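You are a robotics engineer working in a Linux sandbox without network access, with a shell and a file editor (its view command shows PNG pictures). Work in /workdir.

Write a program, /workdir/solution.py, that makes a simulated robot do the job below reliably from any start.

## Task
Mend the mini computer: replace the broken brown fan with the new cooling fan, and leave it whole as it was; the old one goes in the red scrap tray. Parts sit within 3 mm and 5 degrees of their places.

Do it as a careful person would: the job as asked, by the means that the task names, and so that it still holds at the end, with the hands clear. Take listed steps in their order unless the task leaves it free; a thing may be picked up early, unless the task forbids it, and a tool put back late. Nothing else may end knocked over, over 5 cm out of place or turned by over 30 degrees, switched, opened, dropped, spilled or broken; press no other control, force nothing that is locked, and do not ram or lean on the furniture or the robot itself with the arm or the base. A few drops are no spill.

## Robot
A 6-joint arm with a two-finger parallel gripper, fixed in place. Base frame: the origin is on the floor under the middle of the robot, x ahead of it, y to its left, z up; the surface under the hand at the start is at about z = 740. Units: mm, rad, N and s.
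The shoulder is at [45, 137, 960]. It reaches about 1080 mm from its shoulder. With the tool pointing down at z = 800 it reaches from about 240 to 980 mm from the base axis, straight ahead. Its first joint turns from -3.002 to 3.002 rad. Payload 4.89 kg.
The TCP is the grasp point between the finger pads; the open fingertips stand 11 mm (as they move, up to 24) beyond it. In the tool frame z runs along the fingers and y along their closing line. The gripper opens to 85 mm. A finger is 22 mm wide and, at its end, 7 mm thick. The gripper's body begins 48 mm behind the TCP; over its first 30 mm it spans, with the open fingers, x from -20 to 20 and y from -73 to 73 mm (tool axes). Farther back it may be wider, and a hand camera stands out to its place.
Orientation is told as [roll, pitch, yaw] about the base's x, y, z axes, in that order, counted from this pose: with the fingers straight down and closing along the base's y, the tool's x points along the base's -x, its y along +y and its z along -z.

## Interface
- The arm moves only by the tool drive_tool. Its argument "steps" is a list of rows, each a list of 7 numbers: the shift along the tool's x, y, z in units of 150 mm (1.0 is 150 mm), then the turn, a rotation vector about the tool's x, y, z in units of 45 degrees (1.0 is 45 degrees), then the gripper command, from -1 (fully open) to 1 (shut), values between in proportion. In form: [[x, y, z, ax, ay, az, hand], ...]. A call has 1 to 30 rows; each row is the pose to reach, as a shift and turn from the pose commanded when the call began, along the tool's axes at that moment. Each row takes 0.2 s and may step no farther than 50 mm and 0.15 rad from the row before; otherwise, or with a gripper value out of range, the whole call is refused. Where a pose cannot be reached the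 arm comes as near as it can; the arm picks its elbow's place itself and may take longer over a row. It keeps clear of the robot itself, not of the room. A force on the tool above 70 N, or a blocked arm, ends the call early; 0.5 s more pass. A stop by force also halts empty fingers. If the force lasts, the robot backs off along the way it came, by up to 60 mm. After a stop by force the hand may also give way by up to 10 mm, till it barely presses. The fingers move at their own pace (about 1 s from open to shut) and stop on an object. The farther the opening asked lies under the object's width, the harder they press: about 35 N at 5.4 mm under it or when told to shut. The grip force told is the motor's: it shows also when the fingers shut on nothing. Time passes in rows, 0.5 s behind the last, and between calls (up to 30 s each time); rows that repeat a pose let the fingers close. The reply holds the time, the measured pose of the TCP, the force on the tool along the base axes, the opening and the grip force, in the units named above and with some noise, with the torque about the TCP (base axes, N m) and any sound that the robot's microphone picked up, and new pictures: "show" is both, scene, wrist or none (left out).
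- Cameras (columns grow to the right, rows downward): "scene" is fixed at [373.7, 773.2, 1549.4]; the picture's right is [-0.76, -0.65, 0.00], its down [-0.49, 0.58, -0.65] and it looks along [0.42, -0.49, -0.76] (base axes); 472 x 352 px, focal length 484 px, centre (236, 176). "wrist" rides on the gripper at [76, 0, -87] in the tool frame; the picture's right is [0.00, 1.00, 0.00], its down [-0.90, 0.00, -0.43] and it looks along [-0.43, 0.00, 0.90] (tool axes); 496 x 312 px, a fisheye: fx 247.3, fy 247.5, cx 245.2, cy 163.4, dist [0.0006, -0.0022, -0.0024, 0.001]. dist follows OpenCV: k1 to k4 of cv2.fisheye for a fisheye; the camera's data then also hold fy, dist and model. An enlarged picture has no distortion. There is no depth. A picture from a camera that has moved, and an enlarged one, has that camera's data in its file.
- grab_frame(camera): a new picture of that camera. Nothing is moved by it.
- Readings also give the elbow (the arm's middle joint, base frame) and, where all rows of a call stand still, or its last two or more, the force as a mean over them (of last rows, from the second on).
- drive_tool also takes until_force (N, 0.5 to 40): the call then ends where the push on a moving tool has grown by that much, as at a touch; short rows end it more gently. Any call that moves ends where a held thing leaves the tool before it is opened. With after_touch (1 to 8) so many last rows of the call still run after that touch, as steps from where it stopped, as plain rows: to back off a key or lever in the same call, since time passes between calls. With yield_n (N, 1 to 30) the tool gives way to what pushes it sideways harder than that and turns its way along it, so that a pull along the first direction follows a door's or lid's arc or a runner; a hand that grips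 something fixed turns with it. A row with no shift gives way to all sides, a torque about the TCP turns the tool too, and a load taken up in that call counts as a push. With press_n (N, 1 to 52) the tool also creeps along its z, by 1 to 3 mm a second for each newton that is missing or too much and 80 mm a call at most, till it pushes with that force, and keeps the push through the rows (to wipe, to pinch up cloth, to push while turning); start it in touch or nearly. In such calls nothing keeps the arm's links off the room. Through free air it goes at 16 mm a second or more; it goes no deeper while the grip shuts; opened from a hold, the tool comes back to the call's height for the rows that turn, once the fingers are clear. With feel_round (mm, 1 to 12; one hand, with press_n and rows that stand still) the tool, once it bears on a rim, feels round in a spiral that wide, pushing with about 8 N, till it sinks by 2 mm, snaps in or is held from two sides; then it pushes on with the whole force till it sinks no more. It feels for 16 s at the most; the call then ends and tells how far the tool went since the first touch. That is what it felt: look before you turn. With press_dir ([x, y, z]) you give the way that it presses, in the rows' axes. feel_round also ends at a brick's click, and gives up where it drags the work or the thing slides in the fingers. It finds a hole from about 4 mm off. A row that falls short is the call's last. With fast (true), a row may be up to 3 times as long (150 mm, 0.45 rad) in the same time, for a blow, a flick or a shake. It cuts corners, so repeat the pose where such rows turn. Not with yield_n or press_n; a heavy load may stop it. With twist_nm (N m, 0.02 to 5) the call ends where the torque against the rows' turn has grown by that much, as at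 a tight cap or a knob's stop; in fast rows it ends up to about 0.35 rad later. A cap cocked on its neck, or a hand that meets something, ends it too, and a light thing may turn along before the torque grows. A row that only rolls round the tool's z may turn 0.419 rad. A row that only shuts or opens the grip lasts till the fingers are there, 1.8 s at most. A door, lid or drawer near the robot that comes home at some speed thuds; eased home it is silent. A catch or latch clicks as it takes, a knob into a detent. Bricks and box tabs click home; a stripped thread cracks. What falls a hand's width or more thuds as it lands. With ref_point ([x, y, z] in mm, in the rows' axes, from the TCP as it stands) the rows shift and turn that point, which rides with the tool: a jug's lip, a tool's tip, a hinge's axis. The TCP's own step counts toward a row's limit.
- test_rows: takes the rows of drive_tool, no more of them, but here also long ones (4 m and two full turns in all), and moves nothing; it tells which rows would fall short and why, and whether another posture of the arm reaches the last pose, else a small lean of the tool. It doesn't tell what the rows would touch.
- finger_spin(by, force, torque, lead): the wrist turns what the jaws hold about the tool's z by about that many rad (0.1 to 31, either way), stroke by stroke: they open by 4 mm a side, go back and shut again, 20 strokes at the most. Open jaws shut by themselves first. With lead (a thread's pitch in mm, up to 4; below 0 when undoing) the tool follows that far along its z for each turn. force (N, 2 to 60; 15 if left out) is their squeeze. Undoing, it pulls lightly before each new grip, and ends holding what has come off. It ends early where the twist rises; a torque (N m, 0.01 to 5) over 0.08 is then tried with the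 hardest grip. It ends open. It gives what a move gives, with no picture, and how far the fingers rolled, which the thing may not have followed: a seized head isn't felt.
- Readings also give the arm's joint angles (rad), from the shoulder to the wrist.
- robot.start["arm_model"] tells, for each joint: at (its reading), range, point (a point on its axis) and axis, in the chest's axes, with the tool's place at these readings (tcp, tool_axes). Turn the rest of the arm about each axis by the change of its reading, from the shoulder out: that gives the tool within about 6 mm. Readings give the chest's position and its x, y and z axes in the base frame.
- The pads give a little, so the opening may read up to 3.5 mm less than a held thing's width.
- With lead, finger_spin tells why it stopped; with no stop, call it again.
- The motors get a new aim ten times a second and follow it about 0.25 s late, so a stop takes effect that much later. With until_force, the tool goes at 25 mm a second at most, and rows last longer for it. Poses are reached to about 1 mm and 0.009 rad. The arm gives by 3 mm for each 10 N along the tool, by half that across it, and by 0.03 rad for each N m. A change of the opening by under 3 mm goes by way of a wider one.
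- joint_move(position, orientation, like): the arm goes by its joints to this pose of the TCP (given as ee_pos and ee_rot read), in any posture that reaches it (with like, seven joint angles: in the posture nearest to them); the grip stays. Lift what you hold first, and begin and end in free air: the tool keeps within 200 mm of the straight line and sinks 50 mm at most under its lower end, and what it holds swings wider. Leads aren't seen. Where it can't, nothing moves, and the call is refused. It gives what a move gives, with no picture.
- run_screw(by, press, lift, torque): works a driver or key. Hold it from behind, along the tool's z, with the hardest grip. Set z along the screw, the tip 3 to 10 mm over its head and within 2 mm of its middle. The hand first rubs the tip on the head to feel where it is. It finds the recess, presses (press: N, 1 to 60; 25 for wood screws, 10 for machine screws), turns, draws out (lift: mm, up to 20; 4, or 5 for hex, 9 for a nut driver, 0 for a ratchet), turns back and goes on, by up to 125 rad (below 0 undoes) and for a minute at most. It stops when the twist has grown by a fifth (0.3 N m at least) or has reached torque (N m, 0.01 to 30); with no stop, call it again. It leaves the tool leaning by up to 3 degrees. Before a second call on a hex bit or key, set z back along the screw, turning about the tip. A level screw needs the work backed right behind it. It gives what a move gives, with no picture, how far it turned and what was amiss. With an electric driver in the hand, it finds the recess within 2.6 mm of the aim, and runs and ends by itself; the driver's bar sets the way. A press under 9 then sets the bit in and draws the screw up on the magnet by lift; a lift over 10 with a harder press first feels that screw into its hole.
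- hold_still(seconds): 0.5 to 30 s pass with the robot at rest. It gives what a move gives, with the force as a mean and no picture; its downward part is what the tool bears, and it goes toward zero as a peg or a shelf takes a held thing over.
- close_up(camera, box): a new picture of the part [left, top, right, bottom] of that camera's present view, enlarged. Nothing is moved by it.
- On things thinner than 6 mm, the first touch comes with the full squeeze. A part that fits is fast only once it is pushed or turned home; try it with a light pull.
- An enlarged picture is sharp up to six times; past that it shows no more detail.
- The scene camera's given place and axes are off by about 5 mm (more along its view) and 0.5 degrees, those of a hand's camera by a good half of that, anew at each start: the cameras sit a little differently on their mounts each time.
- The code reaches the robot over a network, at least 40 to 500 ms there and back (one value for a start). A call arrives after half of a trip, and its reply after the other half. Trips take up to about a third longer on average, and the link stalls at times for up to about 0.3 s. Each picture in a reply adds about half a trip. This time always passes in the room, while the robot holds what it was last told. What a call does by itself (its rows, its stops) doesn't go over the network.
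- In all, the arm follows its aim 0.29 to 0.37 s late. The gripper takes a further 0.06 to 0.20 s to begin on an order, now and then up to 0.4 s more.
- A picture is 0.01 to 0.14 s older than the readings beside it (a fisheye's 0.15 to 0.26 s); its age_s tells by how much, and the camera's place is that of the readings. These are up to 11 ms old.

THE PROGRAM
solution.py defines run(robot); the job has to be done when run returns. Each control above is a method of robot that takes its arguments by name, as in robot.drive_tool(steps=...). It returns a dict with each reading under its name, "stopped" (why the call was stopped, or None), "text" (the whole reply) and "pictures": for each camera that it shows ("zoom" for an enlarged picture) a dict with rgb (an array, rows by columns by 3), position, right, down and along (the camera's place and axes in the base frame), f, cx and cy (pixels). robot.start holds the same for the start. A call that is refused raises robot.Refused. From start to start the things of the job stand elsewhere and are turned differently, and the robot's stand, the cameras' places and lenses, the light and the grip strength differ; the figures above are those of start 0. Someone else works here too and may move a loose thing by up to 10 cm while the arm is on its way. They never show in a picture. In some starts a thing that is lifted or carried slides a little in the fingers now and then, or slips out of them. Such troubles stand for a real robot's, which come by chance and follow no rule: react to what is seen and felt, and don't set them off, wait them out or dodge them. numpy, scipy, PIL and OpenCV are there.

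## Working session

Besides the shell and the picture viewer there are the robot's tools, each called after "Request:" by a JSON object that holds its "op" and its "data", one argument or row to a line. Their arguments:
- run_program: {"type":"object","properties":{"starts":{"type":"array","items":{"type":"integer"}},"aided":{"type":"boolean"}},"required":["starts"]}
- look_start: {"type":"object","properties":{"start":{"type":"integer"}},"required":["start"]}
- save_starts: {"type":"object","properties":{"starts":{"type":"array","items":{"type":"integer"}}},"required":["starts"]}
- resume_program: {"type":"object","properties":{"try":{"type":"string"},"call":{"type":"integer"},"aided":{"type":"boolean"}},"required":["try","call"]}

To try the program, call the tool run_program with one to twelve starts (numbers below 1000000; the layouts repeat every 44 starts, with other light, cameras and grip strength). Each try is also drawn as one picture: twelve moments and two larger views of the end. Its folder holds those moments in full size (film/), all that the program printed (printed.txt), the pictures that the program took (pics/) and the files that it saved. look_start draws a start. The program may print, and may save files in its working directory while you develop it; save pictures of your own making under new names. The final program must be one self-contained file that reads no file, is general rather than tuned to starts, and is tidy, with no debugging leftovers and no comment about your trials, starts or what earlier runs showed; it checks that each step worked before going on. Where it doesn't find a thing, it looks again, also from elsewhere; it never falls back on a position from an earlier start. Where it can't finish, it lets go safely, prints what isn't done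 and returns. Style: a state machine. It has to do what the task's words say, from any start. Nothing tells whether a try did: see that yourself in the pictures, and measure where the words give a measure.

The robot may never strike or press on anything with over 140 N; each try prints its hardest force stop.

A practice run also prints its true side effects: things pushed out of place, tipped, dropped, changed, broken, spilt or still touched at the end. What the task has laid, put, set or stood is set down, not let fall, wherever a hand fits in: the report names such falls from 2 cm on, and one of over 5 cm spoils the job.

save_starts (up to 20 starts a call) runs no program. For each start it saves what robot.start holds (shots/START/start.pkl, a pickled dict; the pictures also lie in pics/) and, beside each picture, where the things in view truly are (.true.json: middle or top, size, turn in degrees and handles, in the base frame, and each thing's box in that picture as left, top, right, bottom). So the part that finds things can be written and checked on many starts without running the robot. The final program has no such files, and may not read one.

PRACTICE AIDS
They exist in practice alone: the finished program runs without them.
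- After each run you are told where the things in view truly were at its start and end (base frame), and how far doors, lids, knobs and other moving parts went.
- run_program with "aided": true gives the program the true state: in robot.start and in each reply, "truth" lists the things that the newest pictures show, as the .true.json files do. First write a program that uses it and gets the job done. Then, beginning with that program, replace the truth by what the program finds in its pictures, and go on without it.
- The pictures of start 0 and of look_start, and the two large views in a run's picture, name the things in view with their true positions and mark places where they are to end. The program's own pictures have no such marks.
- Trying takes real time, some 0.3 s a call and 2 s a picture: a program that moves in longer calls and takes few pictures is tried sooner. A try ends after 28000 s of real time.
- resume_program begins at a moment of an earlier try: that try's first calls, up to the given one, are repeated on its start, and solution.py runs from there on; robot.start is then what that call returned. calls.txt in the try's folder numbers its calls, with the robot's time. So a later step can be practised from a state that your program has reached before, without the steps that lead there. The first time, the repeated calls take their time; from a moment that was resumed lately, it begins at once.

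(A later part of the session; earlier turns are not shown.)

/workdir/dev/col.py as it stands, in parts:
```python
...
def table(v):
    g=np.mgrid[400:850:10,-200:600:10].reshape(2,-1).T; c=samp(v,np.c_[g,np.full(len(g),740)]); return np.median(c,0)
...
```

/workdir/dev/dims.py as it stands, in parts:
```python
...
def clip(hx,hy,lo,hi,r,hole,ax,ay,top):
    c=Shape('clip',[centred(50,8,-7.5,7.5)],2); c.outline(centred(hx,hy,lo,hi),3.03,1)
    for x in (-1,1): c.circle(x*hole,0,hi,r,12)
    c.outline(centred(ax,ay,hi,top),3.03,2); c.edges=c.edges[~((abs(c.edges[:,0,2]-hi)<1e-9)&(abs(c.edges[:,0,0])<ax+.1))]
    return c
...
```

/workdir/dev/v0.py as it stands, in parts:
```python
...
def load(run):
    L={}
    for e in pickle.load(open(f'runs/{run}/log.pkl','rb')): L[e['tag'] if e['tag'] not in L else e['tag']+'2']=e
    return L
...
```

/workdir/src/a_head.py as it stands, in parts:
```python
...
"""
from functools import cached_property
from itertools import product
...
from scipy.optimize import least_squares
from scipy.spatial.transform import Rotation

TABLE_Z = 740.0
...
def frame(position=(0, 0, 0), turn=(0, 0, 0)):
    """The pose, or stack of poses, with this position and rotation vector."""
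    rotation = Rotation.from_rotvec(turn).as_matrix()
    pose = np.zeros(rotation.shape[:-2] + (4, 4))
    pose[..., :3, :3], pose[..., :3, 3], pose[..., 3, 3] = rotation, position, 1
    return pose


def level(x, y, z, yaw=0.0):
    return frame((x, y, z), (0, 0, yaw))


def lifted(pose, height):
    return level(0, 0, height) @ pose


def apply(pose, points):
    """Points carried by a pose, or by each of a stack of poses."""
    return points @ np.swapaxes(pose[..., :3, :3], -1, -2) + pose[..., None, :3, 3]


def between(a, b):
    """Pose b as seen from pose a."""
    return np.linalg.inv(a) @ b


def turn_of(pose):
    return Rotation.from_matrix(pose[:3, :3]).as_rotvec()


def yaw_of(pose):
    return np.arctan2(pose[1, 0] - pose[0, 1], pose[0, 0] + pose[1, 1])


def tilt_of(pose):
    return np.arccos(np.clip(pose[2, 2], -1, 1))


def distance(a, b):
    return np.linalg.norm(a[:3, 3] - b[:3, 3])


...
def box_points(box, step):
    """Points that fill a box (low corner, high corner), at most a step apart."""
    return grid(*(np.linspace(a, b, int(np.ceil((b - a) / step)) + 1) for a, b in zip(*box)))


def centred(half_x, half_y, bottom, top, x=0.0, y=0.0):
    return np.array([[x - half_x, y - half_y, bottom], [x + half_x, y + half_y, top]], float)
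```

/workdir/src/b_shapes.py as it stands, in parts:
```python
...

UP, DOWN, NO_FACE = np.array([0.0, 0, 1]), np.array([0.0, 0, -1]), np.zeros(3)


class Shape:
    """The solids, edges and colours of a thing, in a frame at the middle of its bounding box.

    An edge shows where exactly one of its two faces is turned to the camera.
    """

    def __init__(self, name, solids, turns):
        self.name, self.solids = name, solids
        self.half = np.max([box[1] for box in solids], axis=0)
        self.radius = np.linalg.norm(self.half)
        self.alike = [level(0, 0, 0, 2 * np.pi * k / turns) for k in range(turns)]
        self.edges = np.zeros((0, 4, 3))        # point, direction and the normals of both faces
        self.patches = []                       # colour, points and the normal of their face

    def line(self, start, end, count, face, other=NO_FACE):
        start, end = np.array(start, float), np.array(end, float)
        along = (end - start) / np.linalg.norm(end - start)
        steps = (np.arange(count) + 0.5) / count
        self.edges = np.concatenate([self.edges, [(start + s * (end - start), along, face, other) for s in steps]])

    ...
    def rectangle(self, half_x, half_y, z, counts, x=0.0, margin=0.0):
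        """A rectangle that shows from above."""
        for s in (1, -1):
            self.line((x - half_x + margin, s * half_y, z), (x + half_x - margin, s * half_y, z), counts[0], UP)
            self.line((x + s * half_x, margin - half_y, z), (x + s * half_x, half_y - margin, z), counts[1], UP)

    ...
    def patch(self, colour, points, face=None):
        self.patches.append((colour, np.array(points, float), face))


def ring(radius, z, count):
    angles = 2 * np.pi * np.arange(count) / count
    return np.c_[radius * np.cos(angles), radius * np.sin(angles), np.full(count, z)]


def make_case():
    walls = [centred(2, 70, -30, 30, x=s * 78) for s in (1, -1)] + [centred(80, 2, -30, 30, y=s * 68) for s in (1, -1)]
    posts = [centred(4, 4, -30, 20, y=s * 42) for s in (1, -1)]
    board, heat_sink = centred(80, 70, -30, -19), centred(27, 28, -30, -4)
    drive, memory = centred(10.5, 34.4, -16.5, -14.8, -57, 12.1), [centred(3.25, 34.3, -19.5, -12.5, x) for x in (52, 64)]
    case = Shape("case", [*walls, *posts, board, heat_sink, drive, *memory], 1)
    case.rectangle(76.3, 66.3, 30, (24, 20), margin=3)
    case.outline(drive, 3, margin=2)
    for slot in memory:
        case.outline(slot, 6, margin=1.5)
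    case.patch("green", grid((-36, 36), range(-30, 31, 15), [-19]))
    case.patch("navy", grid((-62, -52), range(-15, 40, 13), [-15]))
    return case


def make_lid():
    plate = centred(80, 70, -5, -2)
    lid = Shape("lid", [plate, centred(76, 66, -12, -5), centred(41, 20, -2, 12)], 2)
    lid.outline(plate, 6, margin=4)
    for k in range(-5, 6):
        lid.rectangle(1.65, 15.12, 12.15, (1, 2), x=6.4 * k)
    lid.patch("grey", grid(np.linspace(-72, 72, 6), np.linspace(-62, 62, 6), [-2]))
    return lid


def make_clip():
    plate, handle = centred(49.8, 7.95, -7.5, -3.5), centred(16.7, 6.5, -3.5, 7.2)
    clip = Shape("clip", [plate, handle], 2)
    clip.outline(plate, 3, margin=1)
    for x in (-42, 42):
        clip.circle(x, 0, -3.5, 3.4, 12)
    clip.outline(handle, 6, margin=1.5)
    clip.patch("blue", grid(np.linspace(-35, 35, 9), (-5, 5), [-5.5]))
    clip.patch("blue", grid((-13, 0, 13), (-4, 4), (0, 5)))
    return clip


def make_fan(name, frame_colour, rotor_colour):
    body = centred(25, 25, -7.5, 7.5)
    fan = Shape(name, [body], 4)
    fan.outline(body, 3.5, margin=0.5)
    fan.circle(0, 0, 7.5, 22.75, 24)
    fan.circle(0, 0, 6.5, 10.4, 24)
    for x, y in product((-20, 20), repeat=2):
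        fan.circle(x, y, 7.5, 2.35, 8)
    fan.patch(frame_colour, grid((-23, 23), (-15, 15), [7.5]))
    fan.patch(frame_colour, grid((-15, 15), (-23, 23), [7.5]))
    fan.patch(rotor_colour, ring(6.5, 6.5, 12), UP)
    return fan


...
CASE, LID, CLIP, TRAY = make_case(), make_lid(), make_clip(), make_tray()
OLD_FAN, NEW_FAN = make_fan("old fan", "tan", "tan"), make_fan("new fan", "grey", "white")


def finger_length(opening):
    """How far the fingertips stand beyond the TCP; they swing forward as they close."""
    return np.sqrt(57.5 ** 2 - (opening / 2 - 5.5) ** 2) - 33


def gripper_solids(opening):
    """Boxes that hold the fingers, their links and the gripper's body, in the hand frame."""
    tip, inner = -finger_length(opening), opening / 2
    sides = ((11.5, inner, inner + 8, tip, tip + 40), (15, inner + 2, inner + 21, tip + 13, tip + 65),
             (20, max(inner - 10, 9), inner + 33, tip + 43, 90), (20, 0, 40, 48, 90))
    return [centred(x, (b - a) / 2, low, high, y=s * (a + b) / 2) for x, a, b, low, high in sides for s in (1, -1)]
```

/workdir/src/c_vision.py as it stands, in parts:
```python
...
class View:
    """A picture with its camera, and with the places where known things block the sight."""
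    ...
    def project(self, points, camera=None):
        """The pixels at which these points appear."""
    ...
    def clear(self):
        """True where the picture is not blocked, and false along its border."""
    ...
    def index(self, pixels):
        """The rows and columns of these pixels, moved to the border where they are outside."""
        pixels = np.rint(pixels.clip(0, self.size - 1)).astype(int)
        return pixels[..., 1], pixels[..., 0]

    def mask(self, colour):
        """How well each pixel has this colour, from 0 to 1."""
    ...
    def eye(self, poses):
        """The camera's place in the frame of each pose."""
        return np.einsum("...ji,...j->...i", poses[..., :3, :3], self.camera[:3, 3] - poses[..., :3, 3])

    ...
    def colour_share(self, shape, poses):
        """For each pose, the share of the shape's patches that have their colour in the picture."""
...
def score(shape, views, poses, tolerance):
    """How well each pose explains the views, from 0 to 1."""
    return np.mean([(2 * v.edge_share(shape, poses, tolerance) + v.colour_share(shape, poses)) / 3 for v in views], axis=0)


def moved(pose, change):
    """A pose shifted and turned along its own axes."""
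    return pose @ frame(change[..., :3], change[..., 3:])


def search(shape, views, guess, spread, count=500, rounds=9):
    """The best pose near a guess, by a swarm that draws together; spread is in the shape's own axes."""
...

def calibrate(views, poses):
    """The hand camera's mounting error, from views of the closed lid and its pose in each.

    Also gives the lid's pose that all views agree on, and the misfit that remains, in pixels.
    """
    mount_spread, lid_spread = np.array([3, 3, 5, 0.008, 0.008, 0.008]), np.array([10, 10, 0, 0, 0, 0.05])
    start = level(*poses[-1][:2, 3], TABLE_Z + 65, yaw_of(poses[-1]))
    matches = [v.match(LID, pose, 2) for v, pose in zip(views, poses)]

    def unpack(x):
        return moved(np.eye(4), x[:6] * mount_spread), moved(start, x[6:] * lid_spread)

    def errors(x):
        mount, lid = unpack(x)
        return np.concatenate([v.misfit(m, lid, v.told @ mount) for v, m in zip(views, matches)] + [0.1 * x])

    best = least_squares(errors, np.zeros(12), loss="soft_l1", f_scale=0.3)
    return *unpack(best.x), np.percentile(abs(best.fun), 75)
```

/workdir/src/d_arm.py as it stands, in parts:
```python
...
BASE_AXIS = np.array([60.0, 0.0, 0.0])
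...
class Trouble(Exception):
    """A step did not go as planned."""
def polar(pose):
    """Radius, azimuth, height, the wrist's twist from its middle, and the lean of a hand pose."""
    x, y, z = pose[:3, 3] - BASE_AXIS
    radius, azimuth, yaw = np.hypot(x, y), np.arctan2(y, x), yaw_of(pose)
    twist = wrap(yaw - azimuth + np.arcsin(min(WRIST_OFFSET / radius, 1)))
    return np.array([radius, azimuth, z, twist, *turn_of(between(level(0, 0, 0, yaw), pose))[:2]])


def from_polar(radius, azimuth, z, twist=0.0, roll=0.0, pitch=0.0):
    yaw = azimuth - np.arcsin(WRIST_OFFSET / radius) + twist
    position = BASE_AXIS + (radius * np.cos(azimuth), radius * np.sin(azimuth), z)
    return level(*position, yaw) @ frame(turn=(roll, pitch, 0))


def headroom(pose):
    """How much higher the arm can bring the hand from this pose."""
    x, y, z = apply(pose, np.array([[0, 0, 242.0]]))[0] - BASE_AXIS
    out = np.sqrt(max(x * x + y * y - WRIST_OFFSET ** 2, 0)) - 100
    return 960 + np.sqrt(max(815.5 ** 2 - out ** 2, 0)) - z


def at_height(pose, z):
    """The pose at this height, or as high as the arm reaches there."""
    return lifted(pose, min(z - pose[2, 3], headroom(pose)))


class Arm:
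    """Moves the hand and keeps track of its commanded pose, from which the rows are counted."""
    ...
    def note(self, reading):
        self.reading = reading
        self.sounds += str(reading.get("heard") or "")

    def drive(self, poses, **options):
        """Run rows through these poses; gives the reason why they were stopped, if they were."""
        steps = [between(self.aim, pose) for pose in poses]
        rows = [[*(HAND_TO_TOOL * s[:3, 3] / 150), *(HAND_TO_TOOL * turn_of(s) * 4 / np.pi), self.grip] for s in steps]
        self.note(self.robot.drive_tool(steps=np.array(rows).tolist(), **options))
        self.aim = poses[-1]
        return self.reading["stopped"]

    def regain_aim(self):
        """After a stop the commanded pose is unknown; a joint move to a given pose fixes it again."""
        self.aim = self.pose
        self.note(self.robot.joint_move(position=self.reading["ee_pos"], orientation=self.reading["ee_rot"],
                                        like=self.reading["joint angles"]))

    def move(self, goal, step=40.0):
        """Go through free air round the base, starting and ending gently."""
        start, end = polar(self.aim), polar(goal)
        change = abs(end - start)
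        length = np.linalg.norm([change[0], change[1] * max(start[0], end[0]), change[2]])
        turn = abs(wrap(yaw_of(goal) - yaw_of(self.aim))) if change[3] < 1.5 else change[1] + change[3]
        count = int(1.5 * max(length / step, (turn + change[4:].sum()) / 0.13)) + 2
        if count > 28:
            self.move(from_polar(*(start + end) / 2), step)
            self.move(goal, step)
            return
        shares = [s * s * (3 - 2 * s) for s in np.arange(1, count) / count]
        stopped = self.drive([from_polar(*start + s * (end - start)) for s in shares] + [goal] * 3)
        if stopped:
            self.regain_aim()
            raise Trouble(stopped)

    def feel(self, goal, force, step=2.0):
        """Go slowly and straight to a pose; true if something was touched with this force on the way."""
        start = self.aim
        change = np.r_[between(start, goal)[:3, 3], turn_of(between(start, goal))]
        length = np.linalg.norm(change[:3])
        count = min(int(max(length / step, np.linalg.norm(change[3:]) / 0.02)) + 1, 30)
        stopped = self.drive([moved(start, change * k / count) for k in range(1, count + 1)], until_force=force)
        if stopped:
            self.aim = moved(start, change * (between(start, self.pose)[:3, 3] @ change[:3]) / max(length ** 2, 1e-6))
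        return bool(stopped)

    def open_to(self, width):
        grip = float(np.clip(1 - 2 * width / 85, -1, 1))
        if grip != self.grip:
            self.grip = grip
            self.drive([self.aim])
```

```bash
cd /workdir && python3 - <<'E'
s=open('src/b_shapes.py').read()
s=s.replace('centred(10.5, 34.4, -16.5, -14.8, -57, 12.1), [centred(3.25, 34.3, -19.5, -12.5, x)','centred(10.5, 34.4, -16.2, -14.7, -57, 12), [centred(3.2, 34.2, -19.4, -12.5, x)')
s=s.replace('case.rectangle(76.3, 66.3, 30, (24, 20), margin=3)','case.rectangle(76.35, 66.35, 30, (18, 16), margin=3)')
s=s.replace('(20, max(inner - 10, 9), inner + 33, tip + 43, 90)','(20, inner + 2, inner + 33, tip + 43, 90)')
s=s.replace('''        self.patches = []                       # colour, points and the normal of their face
''','''        self.patches = []                       # colour, points and the normal of their face
        self.grips = []

    def rest_height(self, pose=np.eye(4)):
        """How high the middle is above the lowest point, with the shape turned as in this pose."""
        return -min((box_points(box, 999) @ pose[2, :3]).min() for box in self.solids)
''')
s=s.replace('''        self.patches.append((colour, np.array(points, float), face))
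''','''        self.patches.append((colour, np.array(points, float), face))

    def pinch(self, width, tip_height, shifts):
        """Grips from above that close along y; the straight one in the middle costs least."""
        for alike, shift, pitch in product(self.alike, shifts, (0, -0.25, 0.25, -0.5, 0.5)):
            tips = frame((shift, 0, tip_height + 11 * abs(np.sin(pitch))), (0, pitch, 0))
            self.grips.append(Grip(alike @ tips @ level(0, 0, finger_length(width)), width, 6 * abs(pitch) + abs(shift) / 5))
''')
a=s.index('def finger_length'); blk=s[a:]; s=s[:a]
s=s.replace('''class Shape:''','''Grip = namedtuple("Grip", "hand width cost")


'''+blk+'''class Shape:''').replace('np.zeros(3)\n\n\nGrip','np.zeros(3)\nGrip')
s=s.replace("    return lid\n","    lid.pinch(40, 0.5, (0, -15, 15))\n    return lid\n").replace("    return clip\n","    clip.pinch(13, -2, (0, -7, 7))\n    return clip\n").replace("    return fan\n","    fan.pinch(50, -4.8, (0, -12, 12))\n    return fan\n")
open('src/b_shapes.py','w').write(s)
s=open('src/a_head.py').read()
s=s.replace('from functools','from collections import Counter, namedtuple\nfrom functools')
open('src/a_head.py','w').write(s)
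s=open('src/c_vision.py').read()
s=s.replace('''def calibrate(views''','''def sightings(shape, view, height, count=3):
    """The likeliest upright poses of a shape at this height, anywhere within reach."""
    step = shape.radius / 7
    places = work_area(step, height)
    shares = view.colour_share(shape, frame(places, np.zeros_like(places)))
    places = places[np.argsort(-shares)[:min(800, (shares > 0.25).sum())]]
    if not len(places):
        return []
    poses = np.concatenate([frame(places, np.tile((0, 0, yaw), (len(places), 1)))
                            for yaw in np.arange(0, 2 * np.pi / len(shape.alike), 0.2)])
    scores = np.concatenate([score(shape, [view], chunk, step / 2) for chunk in np.array_split(poses, 8)])
    found = []
    while len(found) < count and scores.max() > 0.45:
        best = poses[scores.argmax()]
        scores[np.linalg.norm(poses[:, :3, 3] - best[:3, 3], axis=1) < shape.radius / 2] = 0
        found.append(search(shape, [view], best, (step / 2, step / 2, 0, 0, 0, 0.1), count=200, rounds=5))
    return found


def work_area(step, height, near=300, far=1030):
    """Points of a level grid in front of the robot."""
    x, y = np.meshgrid(np.arange(0, far + 60, step), np.arange(-far, far, step))
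    radius = np.hypot(x - 60, y)
    return np.c_[x.ravel(), y.ravel(), np.full(x.size, height)][((radius > near) & (radius < far)).ravel()]


def table_colour(view):
    """The commonest colour in the part of the work area that the view shows."""
    at = view.index(view.project(work_area(20, TABLE_Z, 450, 850)))
    colours = cv2.blur(view.rgb, (3, 3))[at][view.clear[at]] + 4
    hues = np.log(colours[:, :2] / colours[:, 2:])
    alike = np.linalg.norm(hues[:, None] - hues, axis=2) < 0.04
    return np.median(colours[alike[alike.sum(axis=1).argmax()]], axis=0) - 4


def calibrate(views''')
open('src/c_vision.py','w').write(s)
s=open('src/d_arm.py').read()
a=s.index('    def regain_aim'); b=s.index('    def open_to')
s=s[:a]+'''    def regain_aim(self):
        """After a stop the commanded pose is only roughly known; a joint move to a given pose fixes it."""
        try:
            pose, reading = self.pose, self.reading
            self.note(self.robot.joint_move(position=reading["ee_pos"], orientation=reading["ee_rot"],
                                            like=reading["joint angles"]))
            self.aim = pose
        except self.robot.Refused:
            pass

    def move(self, goal, step=40.0):
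        """Go through free air, starting and ending gently and keeping the wrist within its range."""
        start, first, last = self.aim, polar(self.aim), polar(goal)

        def along(share):
            radius, azimuth, z = polar(level(*start[:3, 3] + share * (goal[:3, 3] - start[:3, 3])))[:3]
            return from_polar(max(radius, min(first[0], last[0], 400)), azimuth, z, *first[3:] + share * (last - first)[3:])

        probes = [along(share) for share in np.linspace(0, 1, 11)]
        pace = max(max(distance(a, b) / step, np.linalg.norm(turn_of(between(a, b))) / 0.135) for a, b in zip(probes, probes[1:]))
        count = int(15 * pace) + 2
        if count > 28:
            self.move(along(0.5), step)
            self.move(goal, step)
            return
        stopped = self.drive([along(s * s * (3 - 2 * s)) for s in np.arange(1, count) / count] + [goal] * 3)
        if stopped:
            self.aim = self.pose
            self.regain_aim()
            raise Trouble(stopped)

    def feel(self, goal, force, step=2.0):
        """Go slowly and straight to a pose; true if the move was stopped, as by a touch with this force."""
        start, way = self.aim, between(self.aim, goal)
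        change, length = np.r_[way[:3, 3], turn_of(way)], distance(start, goal)
        count = min(int(max(length / step, np.linalg.norm(change[3:]) / 0.02)) + 1, 30)
        stopped = self.drive([moved(start, change * k / count) for k in range(1, count + 1)], until_force=force)
        if stopped:
            done = between(start, self.pose)[:3, 3] @ change[:3] / max(length ** 2, 1.0)
            self.aim = moved(start, change * np.clip(done, 0, 1))
        return bool(stopped)

'''+s[b:]
open('src/d_arm.py','w').write(s)
E
cat > src/e_bench.py <<'E'
# ------------------------------------------------------------------------------------------- bench

GOOD_FIT = 0.72             # the least score at which a thing counts as seen
HOVER_Z = 852.0             # the empty hand clears the closed computer at this height
CARRY_Z = 816.0             # the underside of a held part clears the open case at this height
LOOKOUT_Z = 1020.0
CAMERA_BODY = centred(28, 30, 62, 115, x=-76)
WRIST_BODY = centred(45, 45, 90, 240)


def inside(points, pose, box, margin=0.0):
    local = apply(np.linalg.inv(pose), points)
    return ((local > box[0] - margin) & (local < box[1] + margin)).all(axis=-1)


def gap_to(shape, pose, points):
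    """The level distance from each point to the outline of a shape."""
    outside = abs(apply(np.linalg.inv(level(*pose[:3, 3], yaw_of(pose))), points))[..., :2] - shape.half[:2]
    return np.linalg.norm(np.maximum(outside, 0), axis=-1)


class Bench:
    """What is known about the things on the table, and the ways to look for them."""

    def __init__(self, robot, arm):
        self.robot, self.arm = robot, arm
        self.lenses = robot.start["pictures"]
        self.camera_in_hand = between(arm.pose, View(self.lenses["wrist"]).told)
        self.mounts = {"wrist": np.eye(4), "scene": np.eye(4)}
        self.table_colours = {}
        self.poses = {}
        self.held, self.in_hand = None, None
        self.cells = work_area(10, TABLE_Z, 200, 1100)
        self.bare = np.zeros(len(self.cells), bool)

    def view(self, camera, reply, target=None):
        hand = self.arm.pose
        blockers = [(hand, box) for box in gripper_solids(self.arm.opening)]
        if self.held not in (None, target):
            blockers += [(hand @ self.in_hand, box) for box in self.held.solids]
        picture, = reply["pictures"].values()
        return View(picture, self.mounts[camera], self.table_colours.get(camera), blockers)

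    def wide_view(self, camera):
        """The whole picture; the hand camera's also adds to the map of the bare table."""
        view = self.view(camera, self.robot.grab_frame(camera=camera))
        if CASE not in self.poses or camera not in self.table_colours:
            view.table_colour = self.table_colours[camera] = table_colour(view)
        if camera == "wrist" and (LID in self.poses):
            at = view.index(view.project(self.cells))
            self.bare |= view.clear[at] & (view.mask("table")[at] > 0.5)
        return view

    def close_view(self, shape, pose, margin, camera="wrist"):
        """An enlarged picture of a shape's place, or None if that is out of the camera's sight."""
        lens = View(self.lenses[camera])
        place = self.arm.pose @ self.camera_in_hand if camera == "wrist" else lens.told
        corners = apply(pose, box_points([-shape.half - margin * (1 - UP), shape.half + margin * (1 - UP)], 40))
        pixels = lens.project(corners, place @ self.mounts[camera]).clip(0, lens.size)
        low, high = pixels.min(axis=0), pixels.max(axis=0)
        if (high - low).min() < 12:
            return None
        return self.view(camera, self.robot.close_up(camera=camera, box=[int(v) for v in (*low, *high)]), shape)

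    def record(self, shape, pose):
        """Note a pose, turned as little as may be from the last one; what lies in a case or tray goes along."""
        last = self.poses.get(shape)
        if last is not None:
            pose = min((pose @ alike for alike in shape.alike), key=lambda p: np.linalg.norm(turn_of(between(last, p))))
            if shape in (CASE, TRAY):
                for part, place in self.poses.items():
                    if part.grips and gap_to(shape, last, place[None, :3, 3])[0] == 0:
                        self.poses[part] = pose @ between(last, place)
        self.poses[shape] = pose

    def measure(self, shape, guess=None, spread=6.0, camera="wrist"):
        """Measure a thing near where it is expected, without moving; true if it was seen there."""
        guess = self.poses[shape] if guess is None else guess
        view = self.close_view(shape, guess, 2 * spread + 3, camera)
        if view is None:
            return False
        pose, quality = fit(shape, [view], guess, (spread, spread, 0, 0, 0, min(0.15, spread / shape.radius)))
        if shape.grips and camera == "wrist" and quality > 0.45:
            free_pose, free_quality = fit(shape, [view], pose, (3, 3, 5, 0.1, 0.1, 0.04))
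            if free_quality > quality + 0.04:
                pose, quality = free_pose, free_quality
        if quality > GOOD_FIT:
            self.record(shape, pose)
        return quality > GOOD_FIT

    def measure_grip(self):
        """Measure how the held part sits in the fingers; true if it was seen there."""
        hand = self.arm.pose
        guess = hand @ self.in_hand
        view = self.close_view(self.held, guess, 10)
        aligned = abs(self.in_hand[1, :3])
        spread = np.r_[6 - 5 * aligned, 0.02 + 0.13 * aligned]
        pose, quality = fit(self.held, [view], guess, spread)
        if quality > GOOD_FIT:
            self.in_hand, self.poses[self.held] = between(hand, pose), pose
        return quality > GOOD_FIT

    def scan(self, shape, camera, view=None):
        """Look for an upright thing all over a camera's picture; true if it was found."""
        view = view or self.wide_view(camera)
        heights = [TABLE_Z + shape.rest_height()]
        if shape is LID:
            heights.append(TABLE_Z + CASE.half[2] + SEATS[LID][2, 3])
        if shape in self.poses and min(abs(self.poses[shape][2, 3] - np.array(heights))) > 8:
            heights.append(self.poses[shape][2, 3])
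        return any(self.measure(shape, pose, 5.0, camera) for z in heights[::-1] for pose in sightings(shape, view, z))

    def lookouts(self, shape):
        """Hand poses from which to look for a thing: near where it was, and then all over the table."""
        known = self.poses.get(shape, next(iter(self.poses.values()), self.arm.pose))
        radius, azimuth = polar(known)[:2]
        height = LOOKOUT_Z if self.held is None else 900
        nearby = [(np.clip(radius - 80, 450, 720), azimuth + side) for side in (0, 0.25, -0.25)]
        others = sorted(((r, a) for a in np.arange(-0.6, 1.5, 0.5) for r in (500, 700)), key=lambda p: abs(p[1] - azimuth))
        return [from_polar(r, a, height) for r, a in nearby + others]

    def find(self, shape):
        """Look for a thing with both cameras, from one place after another."""
        if self.scan(shape, "wrist"):
            return
        for lookout in self.lookouts(shape):
            self.arm.move(lookout)
            if self.scan(shape, "wrist") or self.scan(shape, "scene"):
                return
        raise Trouble(f"the {shape.name} is nowhere to be seen")

    def crowding(self, hand, opening, ignore):
        """How many points of the gripper would be in the table or in other things."""
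        boxes = [*gripper_solids(opening), CAMERA_BODY, WRIST_BODY]
        points = apply(hand, np.concatenate([box_points(box, 6 if box[0, 2] < 15 else 15) for box in boxes]))
        points = points[points[:, 2] < 830]
        hit = points[:, 2] < TABLE_Z + 0.5
        for shape, pose in self.poses.items():
            if shape is not ignore and distance(pose, hand) < shape.radius + 200:
                for box in shape.solids:
                    hit |= inside(points, pose, box, 1.5)
        return hit.sum()

    def parking_place(self, part):
        """An upright pose on the bare table, near the part and with room all round."""
        others = {s: p for s, p in self.poses.items() if s is not part}
        gaps = {s: gap_to(s, p, self.cells) for s, p in others.items()}
        taken = ~self.bare | (np.min(list(gaps.values()), axis=0) == 0)
        room = cKDTree(self.cells[taken]).query(self.cells)[0] - np.hypot(*part.half[:2])
        radius, here = np.linalg.norm((self.cells - BASE_AXIS)[:, :2], axis=1), self.poses[part][:3, 3]
        cost = np.linalg.norm(self.cells - here, axis=1) + 0.3 * radius - 4 * np.minimum(room, 50)
        for shape, share in product(set(others) - {CASE}, (0.3, 0.5, 0.7)):
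            cost += 60 * (gap_to(shape, others[shape], here + share * (self.cells - here)) < part.half[0])
        cost[(room < 15) | (radius < 400) | (radius > 850)] = np.inf
        if np.isinf(cost.min()):
            raise Trouble(f"there is no room for the {part.name}")
        return level(*self.cells[cost.argmin(), :2], TABLE_Z + part.rest_height(), yaw_of(self.poses[part]))


E
cat > src/f_task.py <<'E'
# ---------------------------------------------------------------------------------------- handling

FINGER_ROOM = 16.0          # how much wider than a part the fingers open


def awkwardness(hand):
    """A cost for a twisted wrist, a leaning hand and a pose at the end of the arm's reach."""
    twist = abs(polar(hand)[3])
    return twist + 3 * tilt_of(hand) + 100 * (twist > 2.8 or tilt_of(hand) > 0.9 or headroom(hand) < 10)


class Handler:
    """Picks parts up and puts them down, looking before and checking after."""

    def __init__(self, robot):
        self.arm = Arm(robot)
        self.bench = Bench(robot, self.arm)
        self.seats = {part: [seat] for part, seat in SEATS.items()}
        self.seats[NEW_FAN] = [SEATS[NEW_FAN] @ alike for alike in NEW_FAN.alike]
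        self.width = 0.0

    def travel_height(self, hand):
        bench = self.bench
        if bench.held is None:
            return HOVER_Z
        part = hand @ bench.in_hand
        return CARRY_Z + bench.held.rest_height(part) + hand[2, 3] - part[2, 3]

    def travel(self, hand):
        """Rise clear of everything and go to the point from which the hand comes down to this pose."""
        arm, step = self.arm, 40 if self.bench.held is None else 25
        back = (self.travel_height(hand) - hand[2, 3]) / hand[2, 2]
        above = hand @ level(0, 0, min(back, 60))
        above = at_height(above, self.travel_height(above))
        for goal in at_height(arm.aim, max(arm.aim[2, 3], self.travel_height(arm.aim))), above:
            if not np.allclose(goal[:3], arm.aim[:3], atol=[0.01, 0.01, 0.01, 1.5]):
                arm.move(goal, step)
        self.check_hold()

    def check_hold(self):
        part = self.bench.held
        if part is not None and abs(self.arm.opening - self.width) > 4:
            self.bench.poses[part], self.bench.held = self.arm.pose @ self.bench.in_hand, None
            raise Trouble(f"the {part.name} slipped out of the fingers")

    def best_grip(self, part):
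        """The grip with room for the fingers that suits the arm, here and at the part's seat."""
        bench = self.bench

        def cost(grip):
            hand = bench.poses[part] @ grip.hand
            later = min(awkwardness(bench.poses[CASE] @ seat @ grip.hand) for seat in self.seats[part])
            return grip.cost + awkwardness(hand) + min(later, 20) / 2 + bench.crowding(hand, grip.width + FINGER_ROOM, part)

        return min(part.grips, key=cost)

    def viewpoint(self, shape):
        pose = self.bench.poses[shape]
        if shape.grips:
            return pose @ self.best_grip(shape).hand
        return min((pose @ level(0, 0, 20, yaw) for yaw in (np.pi / 2, -np.pi / 2)), key=awkwardness)

    def locate(self, shape):
        """Measure a thing from straight above it, searching for it first if it is not where it was."""
        for _ in range(4):
            if shape in self.bench.poses:
                viewpoint = self.viewpoint(shape)
                self.travel(viewpoint)
                if self.bench.measure(shape):
                    if distance(self.viewpoint(shape), viewpoint) < 15:
                        return
                    continue
            self.bench.find(shape)
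        raise Trouble(f"the {shape.name} cannot be made out")

    def pick(self, part):
        """Take a part that has just been located, and lift it clear."""
        arm, bench = self.arm, self.bench
        grip = self.best_grip(part)
        self.width, hand = grip.width, bench.poses[part] @ grip.hand
        arm.open_to(grip.width + FINGER_ROOM)
        self.travel(hand)
        if arm.feel(hand, 5, step=3) and distance(arm.pose, hand) > 3:
            raise Trouble(f"the fingers met something on their way to the {part.name}")
        if not bench.measure(part, spread=3.0) or distance(bench.poses[part] @ grip.hand, hand) > 4:
            raise Trouble(f"the {part.name} is no longer between the fingers")
        arm.open_to(0)
        if abs(arm.opening - grip.width) > 4:
            raise Trouble(f"the fingers missed the {part.name}")
        bench.held, bench.in_hand = part, between(arm.pose, bench.poses[part])
        stuck = arm.feel(arm.aim @ level(0, 0, 14), 30)
        arm.sounds = ""
        self.check_hold()
        if stuck:
            raise Trouble(f"the {part.name} does not come free")
        self.travel(arm.aim)
        self.check_grip()

    def check_grip(self):
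        if not self.bench.measure_grip():
            self.check_hold()
            raise Trouble(f"the {self.bench.held.name} does not sit in the fingers as it should")

    def hand_for(self, places):
        """The place that suits the hand best, and the hand's pose with the held part there."""
        bench = self.bench
        options = [(place, place @ np.linalg.inv(bench.in_hand)) for place in places]
        return min(options, key=lambda o: awkwardness(o[1]) + bench.crowding(o[1], self.width + FINGER_ROOM, bench.held))

    def lower(self, place, force, step):
        """Lower the held part to a place until it touches; gives how far above that place it stopped."""
        arm, bench = self.arm, self.bench
        touched = arm.feel(lifted(place, -6) @ np.linalg.inv(bench.in_hand), force, step)
        self.check_hold()
        if not touched or abs((arm.pose @ bench.in_hand)[2, 3] - place[2, 3]) > 2:
            bench.measure_grip()
        return (arm.pose @ bench.in_hand)[2, 3] - place[2, 3] if touched else np.inf

    def let_go(self):
        """Open the fingers and draw them back."""
        arm, bench = self.arm, self.bench
        if bench.held is not None:
            bench.poses[bench.held], bench.held = arm.pose @ bench.in_hand, None
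        arm.open_to(self.width + FINGER_ROOM)
        back = min(25, headroom(arm.aim))
        if arm.aim[2, 3] < HOVER_Z and back > 1:
            arm.feel(arm.aim @ level(0, 0, back), 15, step=4)
        arm.regain_aim()

    def set_down(self, places):
        """Set the held part down in one of these poses; false if something else is in the way."""
        place, hand = self.hand_for(places)
        self.travel(hand)
        self.check_grip()
        if abs(self.lower(place, 4, 3)) > 5:
            self.travel(hand)
            return False
        part = self.bench.held
        self.let_go()
        self.bench.poses[part] = place
        return True

    def park(self):
        """Lay the held part on a free piece of the table."""
        bench = self.bench
        for _ in range(3):
            place = bench.parking_place(bench.held)
            if self.set_down([place @ alike for alike in bench.held.alike] if awkwardness(place) > 2 else [place]):
                return
            bench.bare &= gap_to(bench.held, place, bench.cells) > 0
        raise Trouble(f"the {bench.held.name} cannot be set down")

    def insert(self, force):
        """Put the held part on its seat in the case, measuring anew after each miss."""
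        arm, bench, part = self.arm, self.bench, self.bench.held
        for nudge in (0, 0), (0, 0), (0.8, 0.8), (-0.8, -0.8):
            place, hand = self.hand_for([bench.poses[CASE] @ seat for seat in self.seats[part]])
            self.travel(hand)
            if part is not LID and not bench.measure(CASE, spread=3.0):
                raise Trouble("the case is not where it was")
            self.check_grip()
            place, hand = self.hand_for([bench.poses[CASE] @ seat @ level(*nudge, 0) for seat in self.seats[part]])
            if tilt_of(hand) > 0.2:
                raise Trouble(f"the {part.name} hangs askew in the fingers")
            arm.feel(at_height(hand, min(arm.aim[2, 3], hand[2, 3] + 14)), 5)
            self.check_hold()
            if abs(self.lower(place, force, 1.2)) < 2:
                self.let_go()
                bench.poses[part] = place
                return
            arm.feel(lifted(arm.aim, 8), 30)
            arm.regain_aim()
        raise Trouble(f"the {part.name} does not go onto its seat")

    def press_home(self, part):
        """Push on a part's handle with the shut fingers."""
        arm = self.arm
        top = self.viewpoint(part)
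        top = lifted(top, self.bench.poses[part][2, 3] + part.half[2] + finger_length(0) - top[2, 3])
        self.travel(top)
        arm.open_to(0)
        arm.feel(lifted(top, -8), 18, step=1.5)
        arm.feel(at_height(top, top[2, 3] + 8), 15)
        arm.regain_aim()


# ----------------------------------------------------------------------------------- state machine

class Repair(Handler):
    """Each state looks whether its step is done.  If so it names the next state; if not it works at it."""

    MOST_VISITS = 8

    def run(self):
        steps = {
            self.survey: "find the computer, the new fan and the tray",
            self.calibrate_camera: "calibrate the hand camera",
            self.open_lid: "take the lid off",
            self.look_inside: "look into the case",
            self.remove_clip: "take the fan clip off",
            self.scrap_old_fan: "put the old fan in the tray",
            self.fit_new_fan: "fit the new fan",
            self.fit_clip: "put the clip back",
            self.close_lid: "put the lid back",
            self.inspect: "check the result",
        }
        state, visits = self.survey, Counter()
        while state is not None and visits[state] < self.MOST_VISITS:
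            visits[state] += 1
            try:
                state = state()
            except (Trouble, self.arm.robot.Refused) as trouble:
                print(f"Trouble with the step to {steps[state]}: {trouble}")
                self.recover()
        self.withdraw()
        if state is None:
            print("Done: the new fan is in, the computer is closed and the old fan is in the tray.")
        else:
            print("Not done:", "; ".join(list(steps.values())[list(steps).index(state):]))

    def survey(self):
        arm, bench = self.arm, self.bench
        scene = bench.wide_view("scene")
        for shape in LID, TRAY, NEW_FAN:
            bench.scan(shape, "scene", scene)
        if LID not in bench.poses:
            bench.find(LID)
        azimuth = polar(bench.poses[LID])[1]
        for radius, side in (680, 0), (520, 0.2), (520, -0.2):
            arm.move(from_polar(radius, azimuth + side, LOOKOUT_Z))
            view = bench.wide_view("wrist")
            for shape in LID, TRAY, NEW_FAN:
                if shape not in bench.poses or (side == 0 and not bench.measure(shape, spread=10.0)):
                    bench.scan(shape, "wrist", view)
            bench.poses[CASE] = lifted(bench.poses[LID], -SEATS[LID][2, 3])
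        for shape in TRAY, NEW_FAN:
            if shape not in bench.poses:
                bench.find(shape)
        return self.calibrate_camera

    def calibrate_camera(self):
        bench = self.bench
        lid, views, poses = bench.poses[LID], [], []
        radius, azimuth = polar(lid)[:2]
        for back, height, turn in (50, 900, np.pi / 2), (70, 890, 0), (0, 860, 0):
            hands = [level(*from_polar(radius - back, azimuth, 800)[:3, 3], yaw_of(lid) + turn + k) for k in (0, np.pi)]
            self.arm.move(at_height(min(hands, key=awkwardness), height))
            views.append(bench.close_view(LID, lid, 15))
            pose, quality = fit(LID, views[-1:], lid, (6, 6, 3, 0.005, 0.005, 0.06))
            if quality < GOOD_FIT:
                bench.find(LID)
                return self.calibrate_camera
            poses.append(pose)
        mount, lid, misfit = calibrate(views, poses)
        if misfit > 0.8:
            raise Trouble("the views of the lid disagree")
        bench.mounts["wrist"] = mount
        bench.poses.update({LID: lid, CASE: lifted(lid, -SEATS[LID][2, 3])})
        return self.open_lid

    def lies_aside(self, part):
        pose, case = self.bench.poses[part], self.bench.poses[CASE]
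        on_table = abs(pose[2, 3] - TABLE_Z - part.rest_height()) < 3 and tilt_of(pose) < 0.06
        return on_table and gap_to(CASE, case, pose[None, :3, 3])[0] > 5

    def is_seated(self, part):
        offsets = [between(self.bench.poses[CASE] @ SEATS[part] @ alike, self.bench.poses[part]) for alike in part.alike]
        return any(np.linalg.norm(o[:3, 3]) < 2.2 and np.linalg.norm(turn_of(o)) < 0.05 for o in offsets)

    def in_tray(self, part):
        pose = self.bench.poses[part]
        corners = apply(between(self.bench.poses[TRAY], pose), box_points([-part.half, part.half], 999))
        return (abs(corners[:, :2]) < TRAY.half[:2] - 2).all() and corners[:, 2].min() < -5

    def open_lid(self):
        bench = self.bench
        self.locate(LID)
        if self.lies_aside(LID):
            return self.look_inside
        self.pick(LID)
        self.park()
        return self.open_lid

    def look_inside(self):
        """The closed case looks the same both ways round; its insides tell which way it stands."""
        bench = self.bench
        closed = bench.poses[CASE]
        self.travel(self.viewpoint(CASE))
        if not any(bench.measure(CASE, closed @ alike) for alike in LID.alike):
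            self.locate(CASE)
        case = bench.poses[CASE]
        self.seats[LID] = [SEATS[LID] @ LID.alike[int(between(closed, case)[0, 0] < 0)]]
        bench.poses.update({part: case @ SEATS[part] for part in (CLIP, OLD_FAN)})
        return self.remove_clip

    def remove_clip(self):
        self.locate(CLIP)
        if self.lies_aside(CLIP):
            return self.scrap_old_fan
        self.pick(CLIP)
        self.park()
        return self.remove_clip

    def scrap_old_fan(self):
        bench = self.bench
        self.locate(TRAY)
        self.locate(OLD_FAN)
        if self.in_tray(OLD_FAN):
            return self.fit_new_fan
        self.pick(OLD_FAN)
        for _ in range(3):
            middle = lifted(bench.poses[TRAY], OLD_FAN.half[2] - 8.5)
            if self.set_down([middle @ alike for alike in OLD_FAN.alike]):
                return self.scrap_old_fan
            self.locate(TRAY)
        raise Trouble("the old fan cannot be set down in the tray")

    def fit_new_fan(self):
        self.locate(NEW_FAN)
        if self.is_seated(NEW_FAN):
            return self.fit_clip
        self.pick(NEW_FAN)
        self.insert(force=7)
        return self.fit_new_fan

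    def snap_on(self, part):
        """Work at a part that snaps on; true once it is seen on its seat and was heard to snap."""
        arm = self.arm
        self.locate(part)
        if self.is_seated(part):
            if arm.sounds.rfind("snap") <= arm.sounds.rfind("pop"):
                self.press_home(part)
            if arm.sounds.rfind("snap") > arm.sounds.rfind("pop"):
                return True
        self.pick(part)
        self.insert(force=12)
        return False

    def fit_clip(self):
        if not self.snap_on(CLIP):
            return self.fit_clip
        self.locate(CASE)
        return self.close_lid

    def close_lid(self):
        return self.inspect if self.snap_on(LID) else self.close_lid

    def inspect(self):
        self.locate(TRAY)
        self.locate(OLD_FAN)
        if not self.in_tray(OLD_FAN):
            raise Trouble("the old fan is not in the tray")

    def recover(self):
        """Free the hand, so that the step can begin afresh."""
        for _ in range(3):
            try:
                self.check_hold()
                if self.bench.held is not None:
                    self.park()
                else:
                    self.let_go()
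                return
            except (Trouble, self.arm.robot.Refused) as trouble:
                print(f"Trouble in freeing the hand: {trouble}")
        if self.bench.held is not None:
            self.arm.feel(lifted(self.arm.aim, TABLE_Z - self.arm.aim[2, 3]), 4)
        self.let_go()

    def withdraw(self):
        try:
            self.travel(self.arm.aim)
            self.arm.move(from_polar(550, polar(self.arm.aim)[1], LOOKOUT_Z))
            self.arm.open_to(85)
        except (Trouble, self.arm.robot.Refused) as trouble:
            print(f"Trouble in withdrawing the hand: {trouble}")


def run(robot):
    Repair(robot).run()
E
python3 - <<'E'
s=open('/workdir/src/b_shapes.py').read()
s=s.replace('''make_fan("new fan", "grey", "white")
''','''make_fan("new fan", "grey", "white")

# Where the parts belong, in the frame of the case.
SEATS = {LID: level(0, 0, 35), CLIP: level(0, 0, 18.5, np.pi / 2), OLD_FAN: level(0, 0, 3.5), NEW_FAN: level(0, 0, 3.5)}
''')
open('/workdir/src/b_shapes.py','w').write(s)
s=open('/workdir/src/a_head.py').read()
s=s.replace('from scipy.spatial.transform','from scipy.spatial import cKDTree\nfrom scipy.spatial.transform')
open('/workdir/src/a_head.py','w').write(s)
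E
cat > dev/hook.py <<'E'


# ---- development hook (not part of the final program)
import pickle as _pk, time as _tm, traceback as _tb
_LOG=[]; _FITS=[]; _S={}
def _f(T): return '%7.1f %6.1f %6.1f yaw %6.1f tilt %4.1f'%(*T[:3,3],np.degrees(yaw_of(T)),np.degrees(tilt_of(T)))
def _l(*a): _LOG.append('%6.1f c%-3d '%(_S['r'].arm.reading['time'] if 'r' in _S else 0,_S.get('n',0))+' '.join(str(x) for x in a))
_fit=fit
def fit(shape,views,guess,spread,*a,**k):
    p,q=_fit(shape,views,guess,spread,*a,**k)
    _l('   fit#%d'%len(_FITS),shape.name,_f(p),'q %.2f'%q,'6d' if spread[3] or spread[4] else '')
    _FITS.append((shape.name,[(dict(v.picture,rgb=cv2.imencode('.png',v.picture['rgb'])[1]),between(v.told,v.camera),v.table_colour,v.blockers) for v in views],guess,p,q)); return p,q
def _wrap(cls,name,after=None):
    f=getattr(cls,name)
    def g(self,*a,**k):
        if not after: _l(name,*[x.name for x in a if isinstance(x,Shape)],*[x for x in a if isinstance(x,str)])
        r=f(self,*a,**k)
        if after: after(self,r,a)
        return r
    setattr(cls,name,g)
for _n in ('survey','calibrate_camera','open_lid','look_inside','remove_clip','scrap_old_fan','fit_new_fan','fit_clip','close_lid','inspect','recover'): _wrap(Repair,_n)
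for _n in ('locate','pick','park','insert','press_home','let_go'): _wrap(Handler,_n)
for _n in ('find','scan'): _wrap(Bench,_n)
def _d(s,r,a): _l('      drive',_f(s.pose),'err',np.round(s.pose[:3,3]-s.aim[:3,3],1),'F',s.reading['wrist_force'],'o',s.opening,s.reading.get('heard') or '',(r or '')[:70])
_wrap(Arm,'drive',_d)
_wrap(Handler,'lower',lambda s,r,a:_l('  lower ->',round(r,1)))
_wrap(Bench,'measure_grip',lambda s,r,a:_l('  in hand',r,np.round(s.in_hand[:3,3],1),np.round(np.degrees(turn_of(s.in_hand)),1)))
_cal=calibrate
def calibrate(v,p):
    r=_cal(v,p); _l('  mount',np.round(r[0][:3,3],1),np.round(np.degrees(turn_of(r[0])),2),'misfit %.2f'%r[2]); return r
_print=print
def print(*a): _l('PRINT',*a); _print(*[str(x)[:130] for x in a])
class _R:
    def __init__(s,r): s._r=r
    def __getattr__(s,n):
        v=getattr(s._r,n)
        if n in ('start','Refused'): return v
        def g(**k):
            r=v(**k); _S['n']=_S.get('n',0)+1
            for t in r.get('truth') or []:
                if 'centre' in t and 'leaf' not in t['name']:
                    c=(t['centre'],t['yaw'],t['tilt'])
                    if _S.get(t['name'])!=c: _S[t['name']]=c; _l('        TRUTH',t['name'],*c)
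            return r
        return g
def run(robot):
    t=_tm.process_time()
    try:
        _S['r']=Repair(_R(robot)); _S['r'].run()
    except Exception: _l(_tb.format_exc()); raise
    finally:
        _l('cpu',round(_tm.process_time()-t)); open('log.txt','w').write('\n'.join(_LOG)+'\n'); _pk.dump(_FITS,open('fits.pkl','wb'))
E
cat > dev/build.sh <<'E'
cd /workdir; cat src/a_head.py src/b_shapes.py src/c_vision.py src/d_arm.py src/e_bench.py src/f_task.py > dev/prog.py; cat dev/prog.py "$@" > solution.py; python3 -c "import solution" && wc -l dev/prog.py
E
sh dev/build.sh dev/hook.py
cat > dev/t4.py <<'E'
import sys; sys.path.insert(0,'dev')
from prog import *
import pickle,json,glob,time
NAME={LID:'vented lid',NEW_FAN:'cooling fan',TRAY:'red scrap tray'}
t0=time.time()
for i in range(48):
    s=pickle.load(open(f'shots/{i}/start.pkl','rb')); v=View(s['pictures']['scene']); v.table_colour=table_colour(v)
    T={t['name']:t for t in json.load(open(glob.glob(f'shots/{i}/pics/*scene.true.json')[0]))['things'] if 'centre' in t}
    o=f'{i} {v.table_colour.astype(int)}'; bad=False
    for sh,z in ((LID,805),(NEW_FAN,747.5),(TRAY,752.5)):
        S=sightings(sh,v,z); c=T.get(NAME[sh],{}).get('centre')
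        d=[int(np.linalg.norm(p[:3,3]-c)) if c else -1 for p in S]; o+=f' {sh.name} {d}'; bad|=not d or not 0<=d[0]<25
    if bad: print(o)
print((time.time()-t0)/48)
E
python3 dev/t4.py
```

```text
1115 dev/prog.py
1 [ 93 112 122] lid [14, 535, 583] new fan [19, 496, 500] tray [-1, -1, -1]
4 [129 145 150] lid [5, 1468, 1405] new fan [6, 779, 758] tray [-1, -1, -1]
5 [124 152 165] lid [9, 495, 526] new fan [12, 1101, 1084] tray [-1, -1]
7 [113 136 157] lid [17, 16, 252] new fan [20, 674, 670] tray [-1, -1, -1]
8 [128 152 169] lid [10, 303, 326] new fan [12, 476, 951] tray [-1, -1]
9 [105 131 148] lid [3, 1079, 978] new fan [4, 906, 1022] tray [-1, -1, -1]
10 [ 97 112 118] lid [5, 324, 280] new fan [3, 393, 576] tray [-1, -1, -1]
11 [116 130 134] lid [15, 29, 376] new fan [11, 281, 268] tray [-1]
12 [116 143 160] lid [15, 828, 247] new fan [20, 639, 407] tray [-1, -1, -1]
14 [ 97 109 118] lid [0, 374, 285] new fan [3, 819, 451] tray [-1, -1, -1]
15 [112 140 156] lid [6, 633, 717] new fan [6, 522, 369] tray [-1]
16 [ 78  97 111] lid [6, 410, 428] new fan [8, 613, 566] tray [-1, -1]
17 [108 126 140] lid [6, 508, 516] new fan [7, 725, 611] tray [-1, -1, -1]
18 [101 118 130] lid [10, 830, 211] new fan [12, 636, 567] tray [-1, -1, -1]
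21 [ 97 115 128] lid [7, 219, 259] new fan [9, 556, 551] tray [-1, -1, -1]
23 [ 92 114 129] lid [8, 314, 306] new fan [10, 1413, 1167] tray [27, 51, 11]
26 [101 126 140] lid [8, 268, 51] new fan [7, 660, 695] tray [-1, -1, -1]
27 [ 95 122 149] lid [11, 722, 717] new fan [11, 472, 525] tray [-1]
28 [134 149 160] lid [4, 1001, 1007] new fan [8, 640, 778] tray [-1, -1, -1]
29 [103 121 127] lid [2, 397, 420] new fan [4, 305, 608] tray [-1, -1]
31 [ 84 107 128] lid [14, 417, 360] new fan [18, 833, 816] tray [28, 826, 40]
33 [ 99 117 134] lid [8, 648, 601] new fan [11, 1315, 1292] tray [-1, -1, -1]
37 [115 130 138] lid [27, 296, 29] new fan [24, 618, 630] tray [30, 17, 82]
38 [112 117 122] lid [10, 198, 843] new fan [8, 535, 561] tray [-1, -1, -1]
40 [ 91 117 136] lid [9, 37, 339] new fan [9, 578, 545] tray [-1, -1]
42 [125 149 166] lid [2, 371, 26] new fan [2, 1078, 694] tray [-1, -1]
43 [ 92 116 135] lid [5, 366, 465] new fan [8, 835, 989] tray [-1]
45 [ 97 120 134] lid [6, 549, 218] new fan [7, 698, 704] tray [-1, -1, -1]
46 [100 134 155] lid [15, 396, 404] new fan [7, 325, 408] tray [-1, -1, -1]
1.0028682202100754
```

Request:
{"op": "run_program", "data": {
  "starts": [1,3,4],
  "aided": true
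}}

```text
start 1: the program ran to its end; ended at 321 s after 163 calls; force stops 0; side effects: none; picture: runs/011_start1/film.png
truly, at the start (base frame, mm): mini computer case middle [699.0, 642.0, 770.0], turned -110.0 degrees; cooling fan middle [675.0, 477.0, 747.0], turned -67.0 degrees; vented lid middle [699.0, 642.0, 805.0], turned -110.0 degrees; red scrap tray top [600.0, 237.0, 744.0], turned -76.0 degrees
truly, at the end (base frame, mm): mini computer case middle [698.0, 642.0, 770.0], turned -110.0 degrees; vented lid middle [697.0, 641.0, 806.0], turned -109.0 degrees; broken brown fan middle [602.0, 238.0, 751.0], turned -76.0 degrees; red scrap tray top [600.0, 237.0, 744.0], turned -76.0 degrees; red scrap tray middle [600.0, 237.0, 752.0], turned -76.0 degrees
Done: the new fan is in, the computer is closed and the old fan is in the tray.

start 3: the program ran to its end; ended at 343 s after 160 calls; force stops 0; side effects: none; picture: runs/011_start3/film.png
truly, at the start (base frame, mm): mini computer case middle [602.0, 616.0, 770.0], turned -134.0 degrees; cooling fan middle [669.0, 430.0, 747.0], turned 39.0 degrees; vented lid middle [602.0, 616.0, 805.0], turned -134.0 degrees; red scrap tray top [610.0, 267.0, 744.0], turned -122.0 degrees; red scrap tray middle [610.0, 267.0, 752.0], turned -122.0 degrees
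truly, at the end (base frame, mm): mini computer case middle [601.0, 616.0, 770.0], turned -134.0 degrees; cooling fan middle [601.0, 615.0, 773.0], turned -44.0 degrees; blue fan clip middle [421.0, 669.0, 747.0], turned -134.0 degrees; vented lid middle [440.0, 449.0, 752.0], turned -134.0 degrees; broken brown fan middle [610.0, 267.0, 751.0], turned -122.0 degrees; red scrap tray top [610.0, 267.0, 744.0], turned -122.0 degrees
Trouble with the step to fit the new fan: the fingers met something on their way to the new fan
Trouble with the step to put the clip back: the clip is no longer between the fingers
Trouble with the step to put the clip back: the clip is no longer between the fingers
Trouble with the step to put the clip back: the clip is no longer between the fingers
Trouble with the step to put the clip back: the clip is no longer between the fingers
Trouble with the step to put the clip back: the clip is no longer between the fingers
Trouble with the step to put the clip back: the clip is no longer between the fingers
Trouble with the step to put the clip back: the clip is no longer between the fingers
Trouble with the step to put the clip back: the clip is no longer between the fingers
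Not done: put the clip back; put the lid back; check the result

start 4: the program ran to its end; ended at 265 s after 137 calls; force stops 0; side effects: none; picture: runs/011_start4/film.png
truly, at the start (base frame, mm): mini computer case middle [649.0, 488.0, 770.0], turned -117.0 degrees; cooling fan middle [509.0, 232.0, 747.0], turned 58.0 degrees; vented lid middle [649.0, 488.0, 805.0], turned -117.0 degrees; red scrap tray top [672.0, 168.0, 744.0], turned -126.0 degrees
truly, at the end (base frame, mm): mini computer case middle [649.0, 488.0, 770.0], turned -117.0 degrees; vented lid middle [649.0, 488.0, 806.0], turned -117.0 degrees; broken brown fan middle [673.0, 169.0, 751.0], turned -126.0 degrees; red scrap tray top [672.0, 168.0, 744.0], turned -126.0 degrees; red scrap tray middle [672.0, 168.0, 752.0], turned -126.0 degrees
Done: the new fan is in, the computer is closed and the old fan is in the tray.
```

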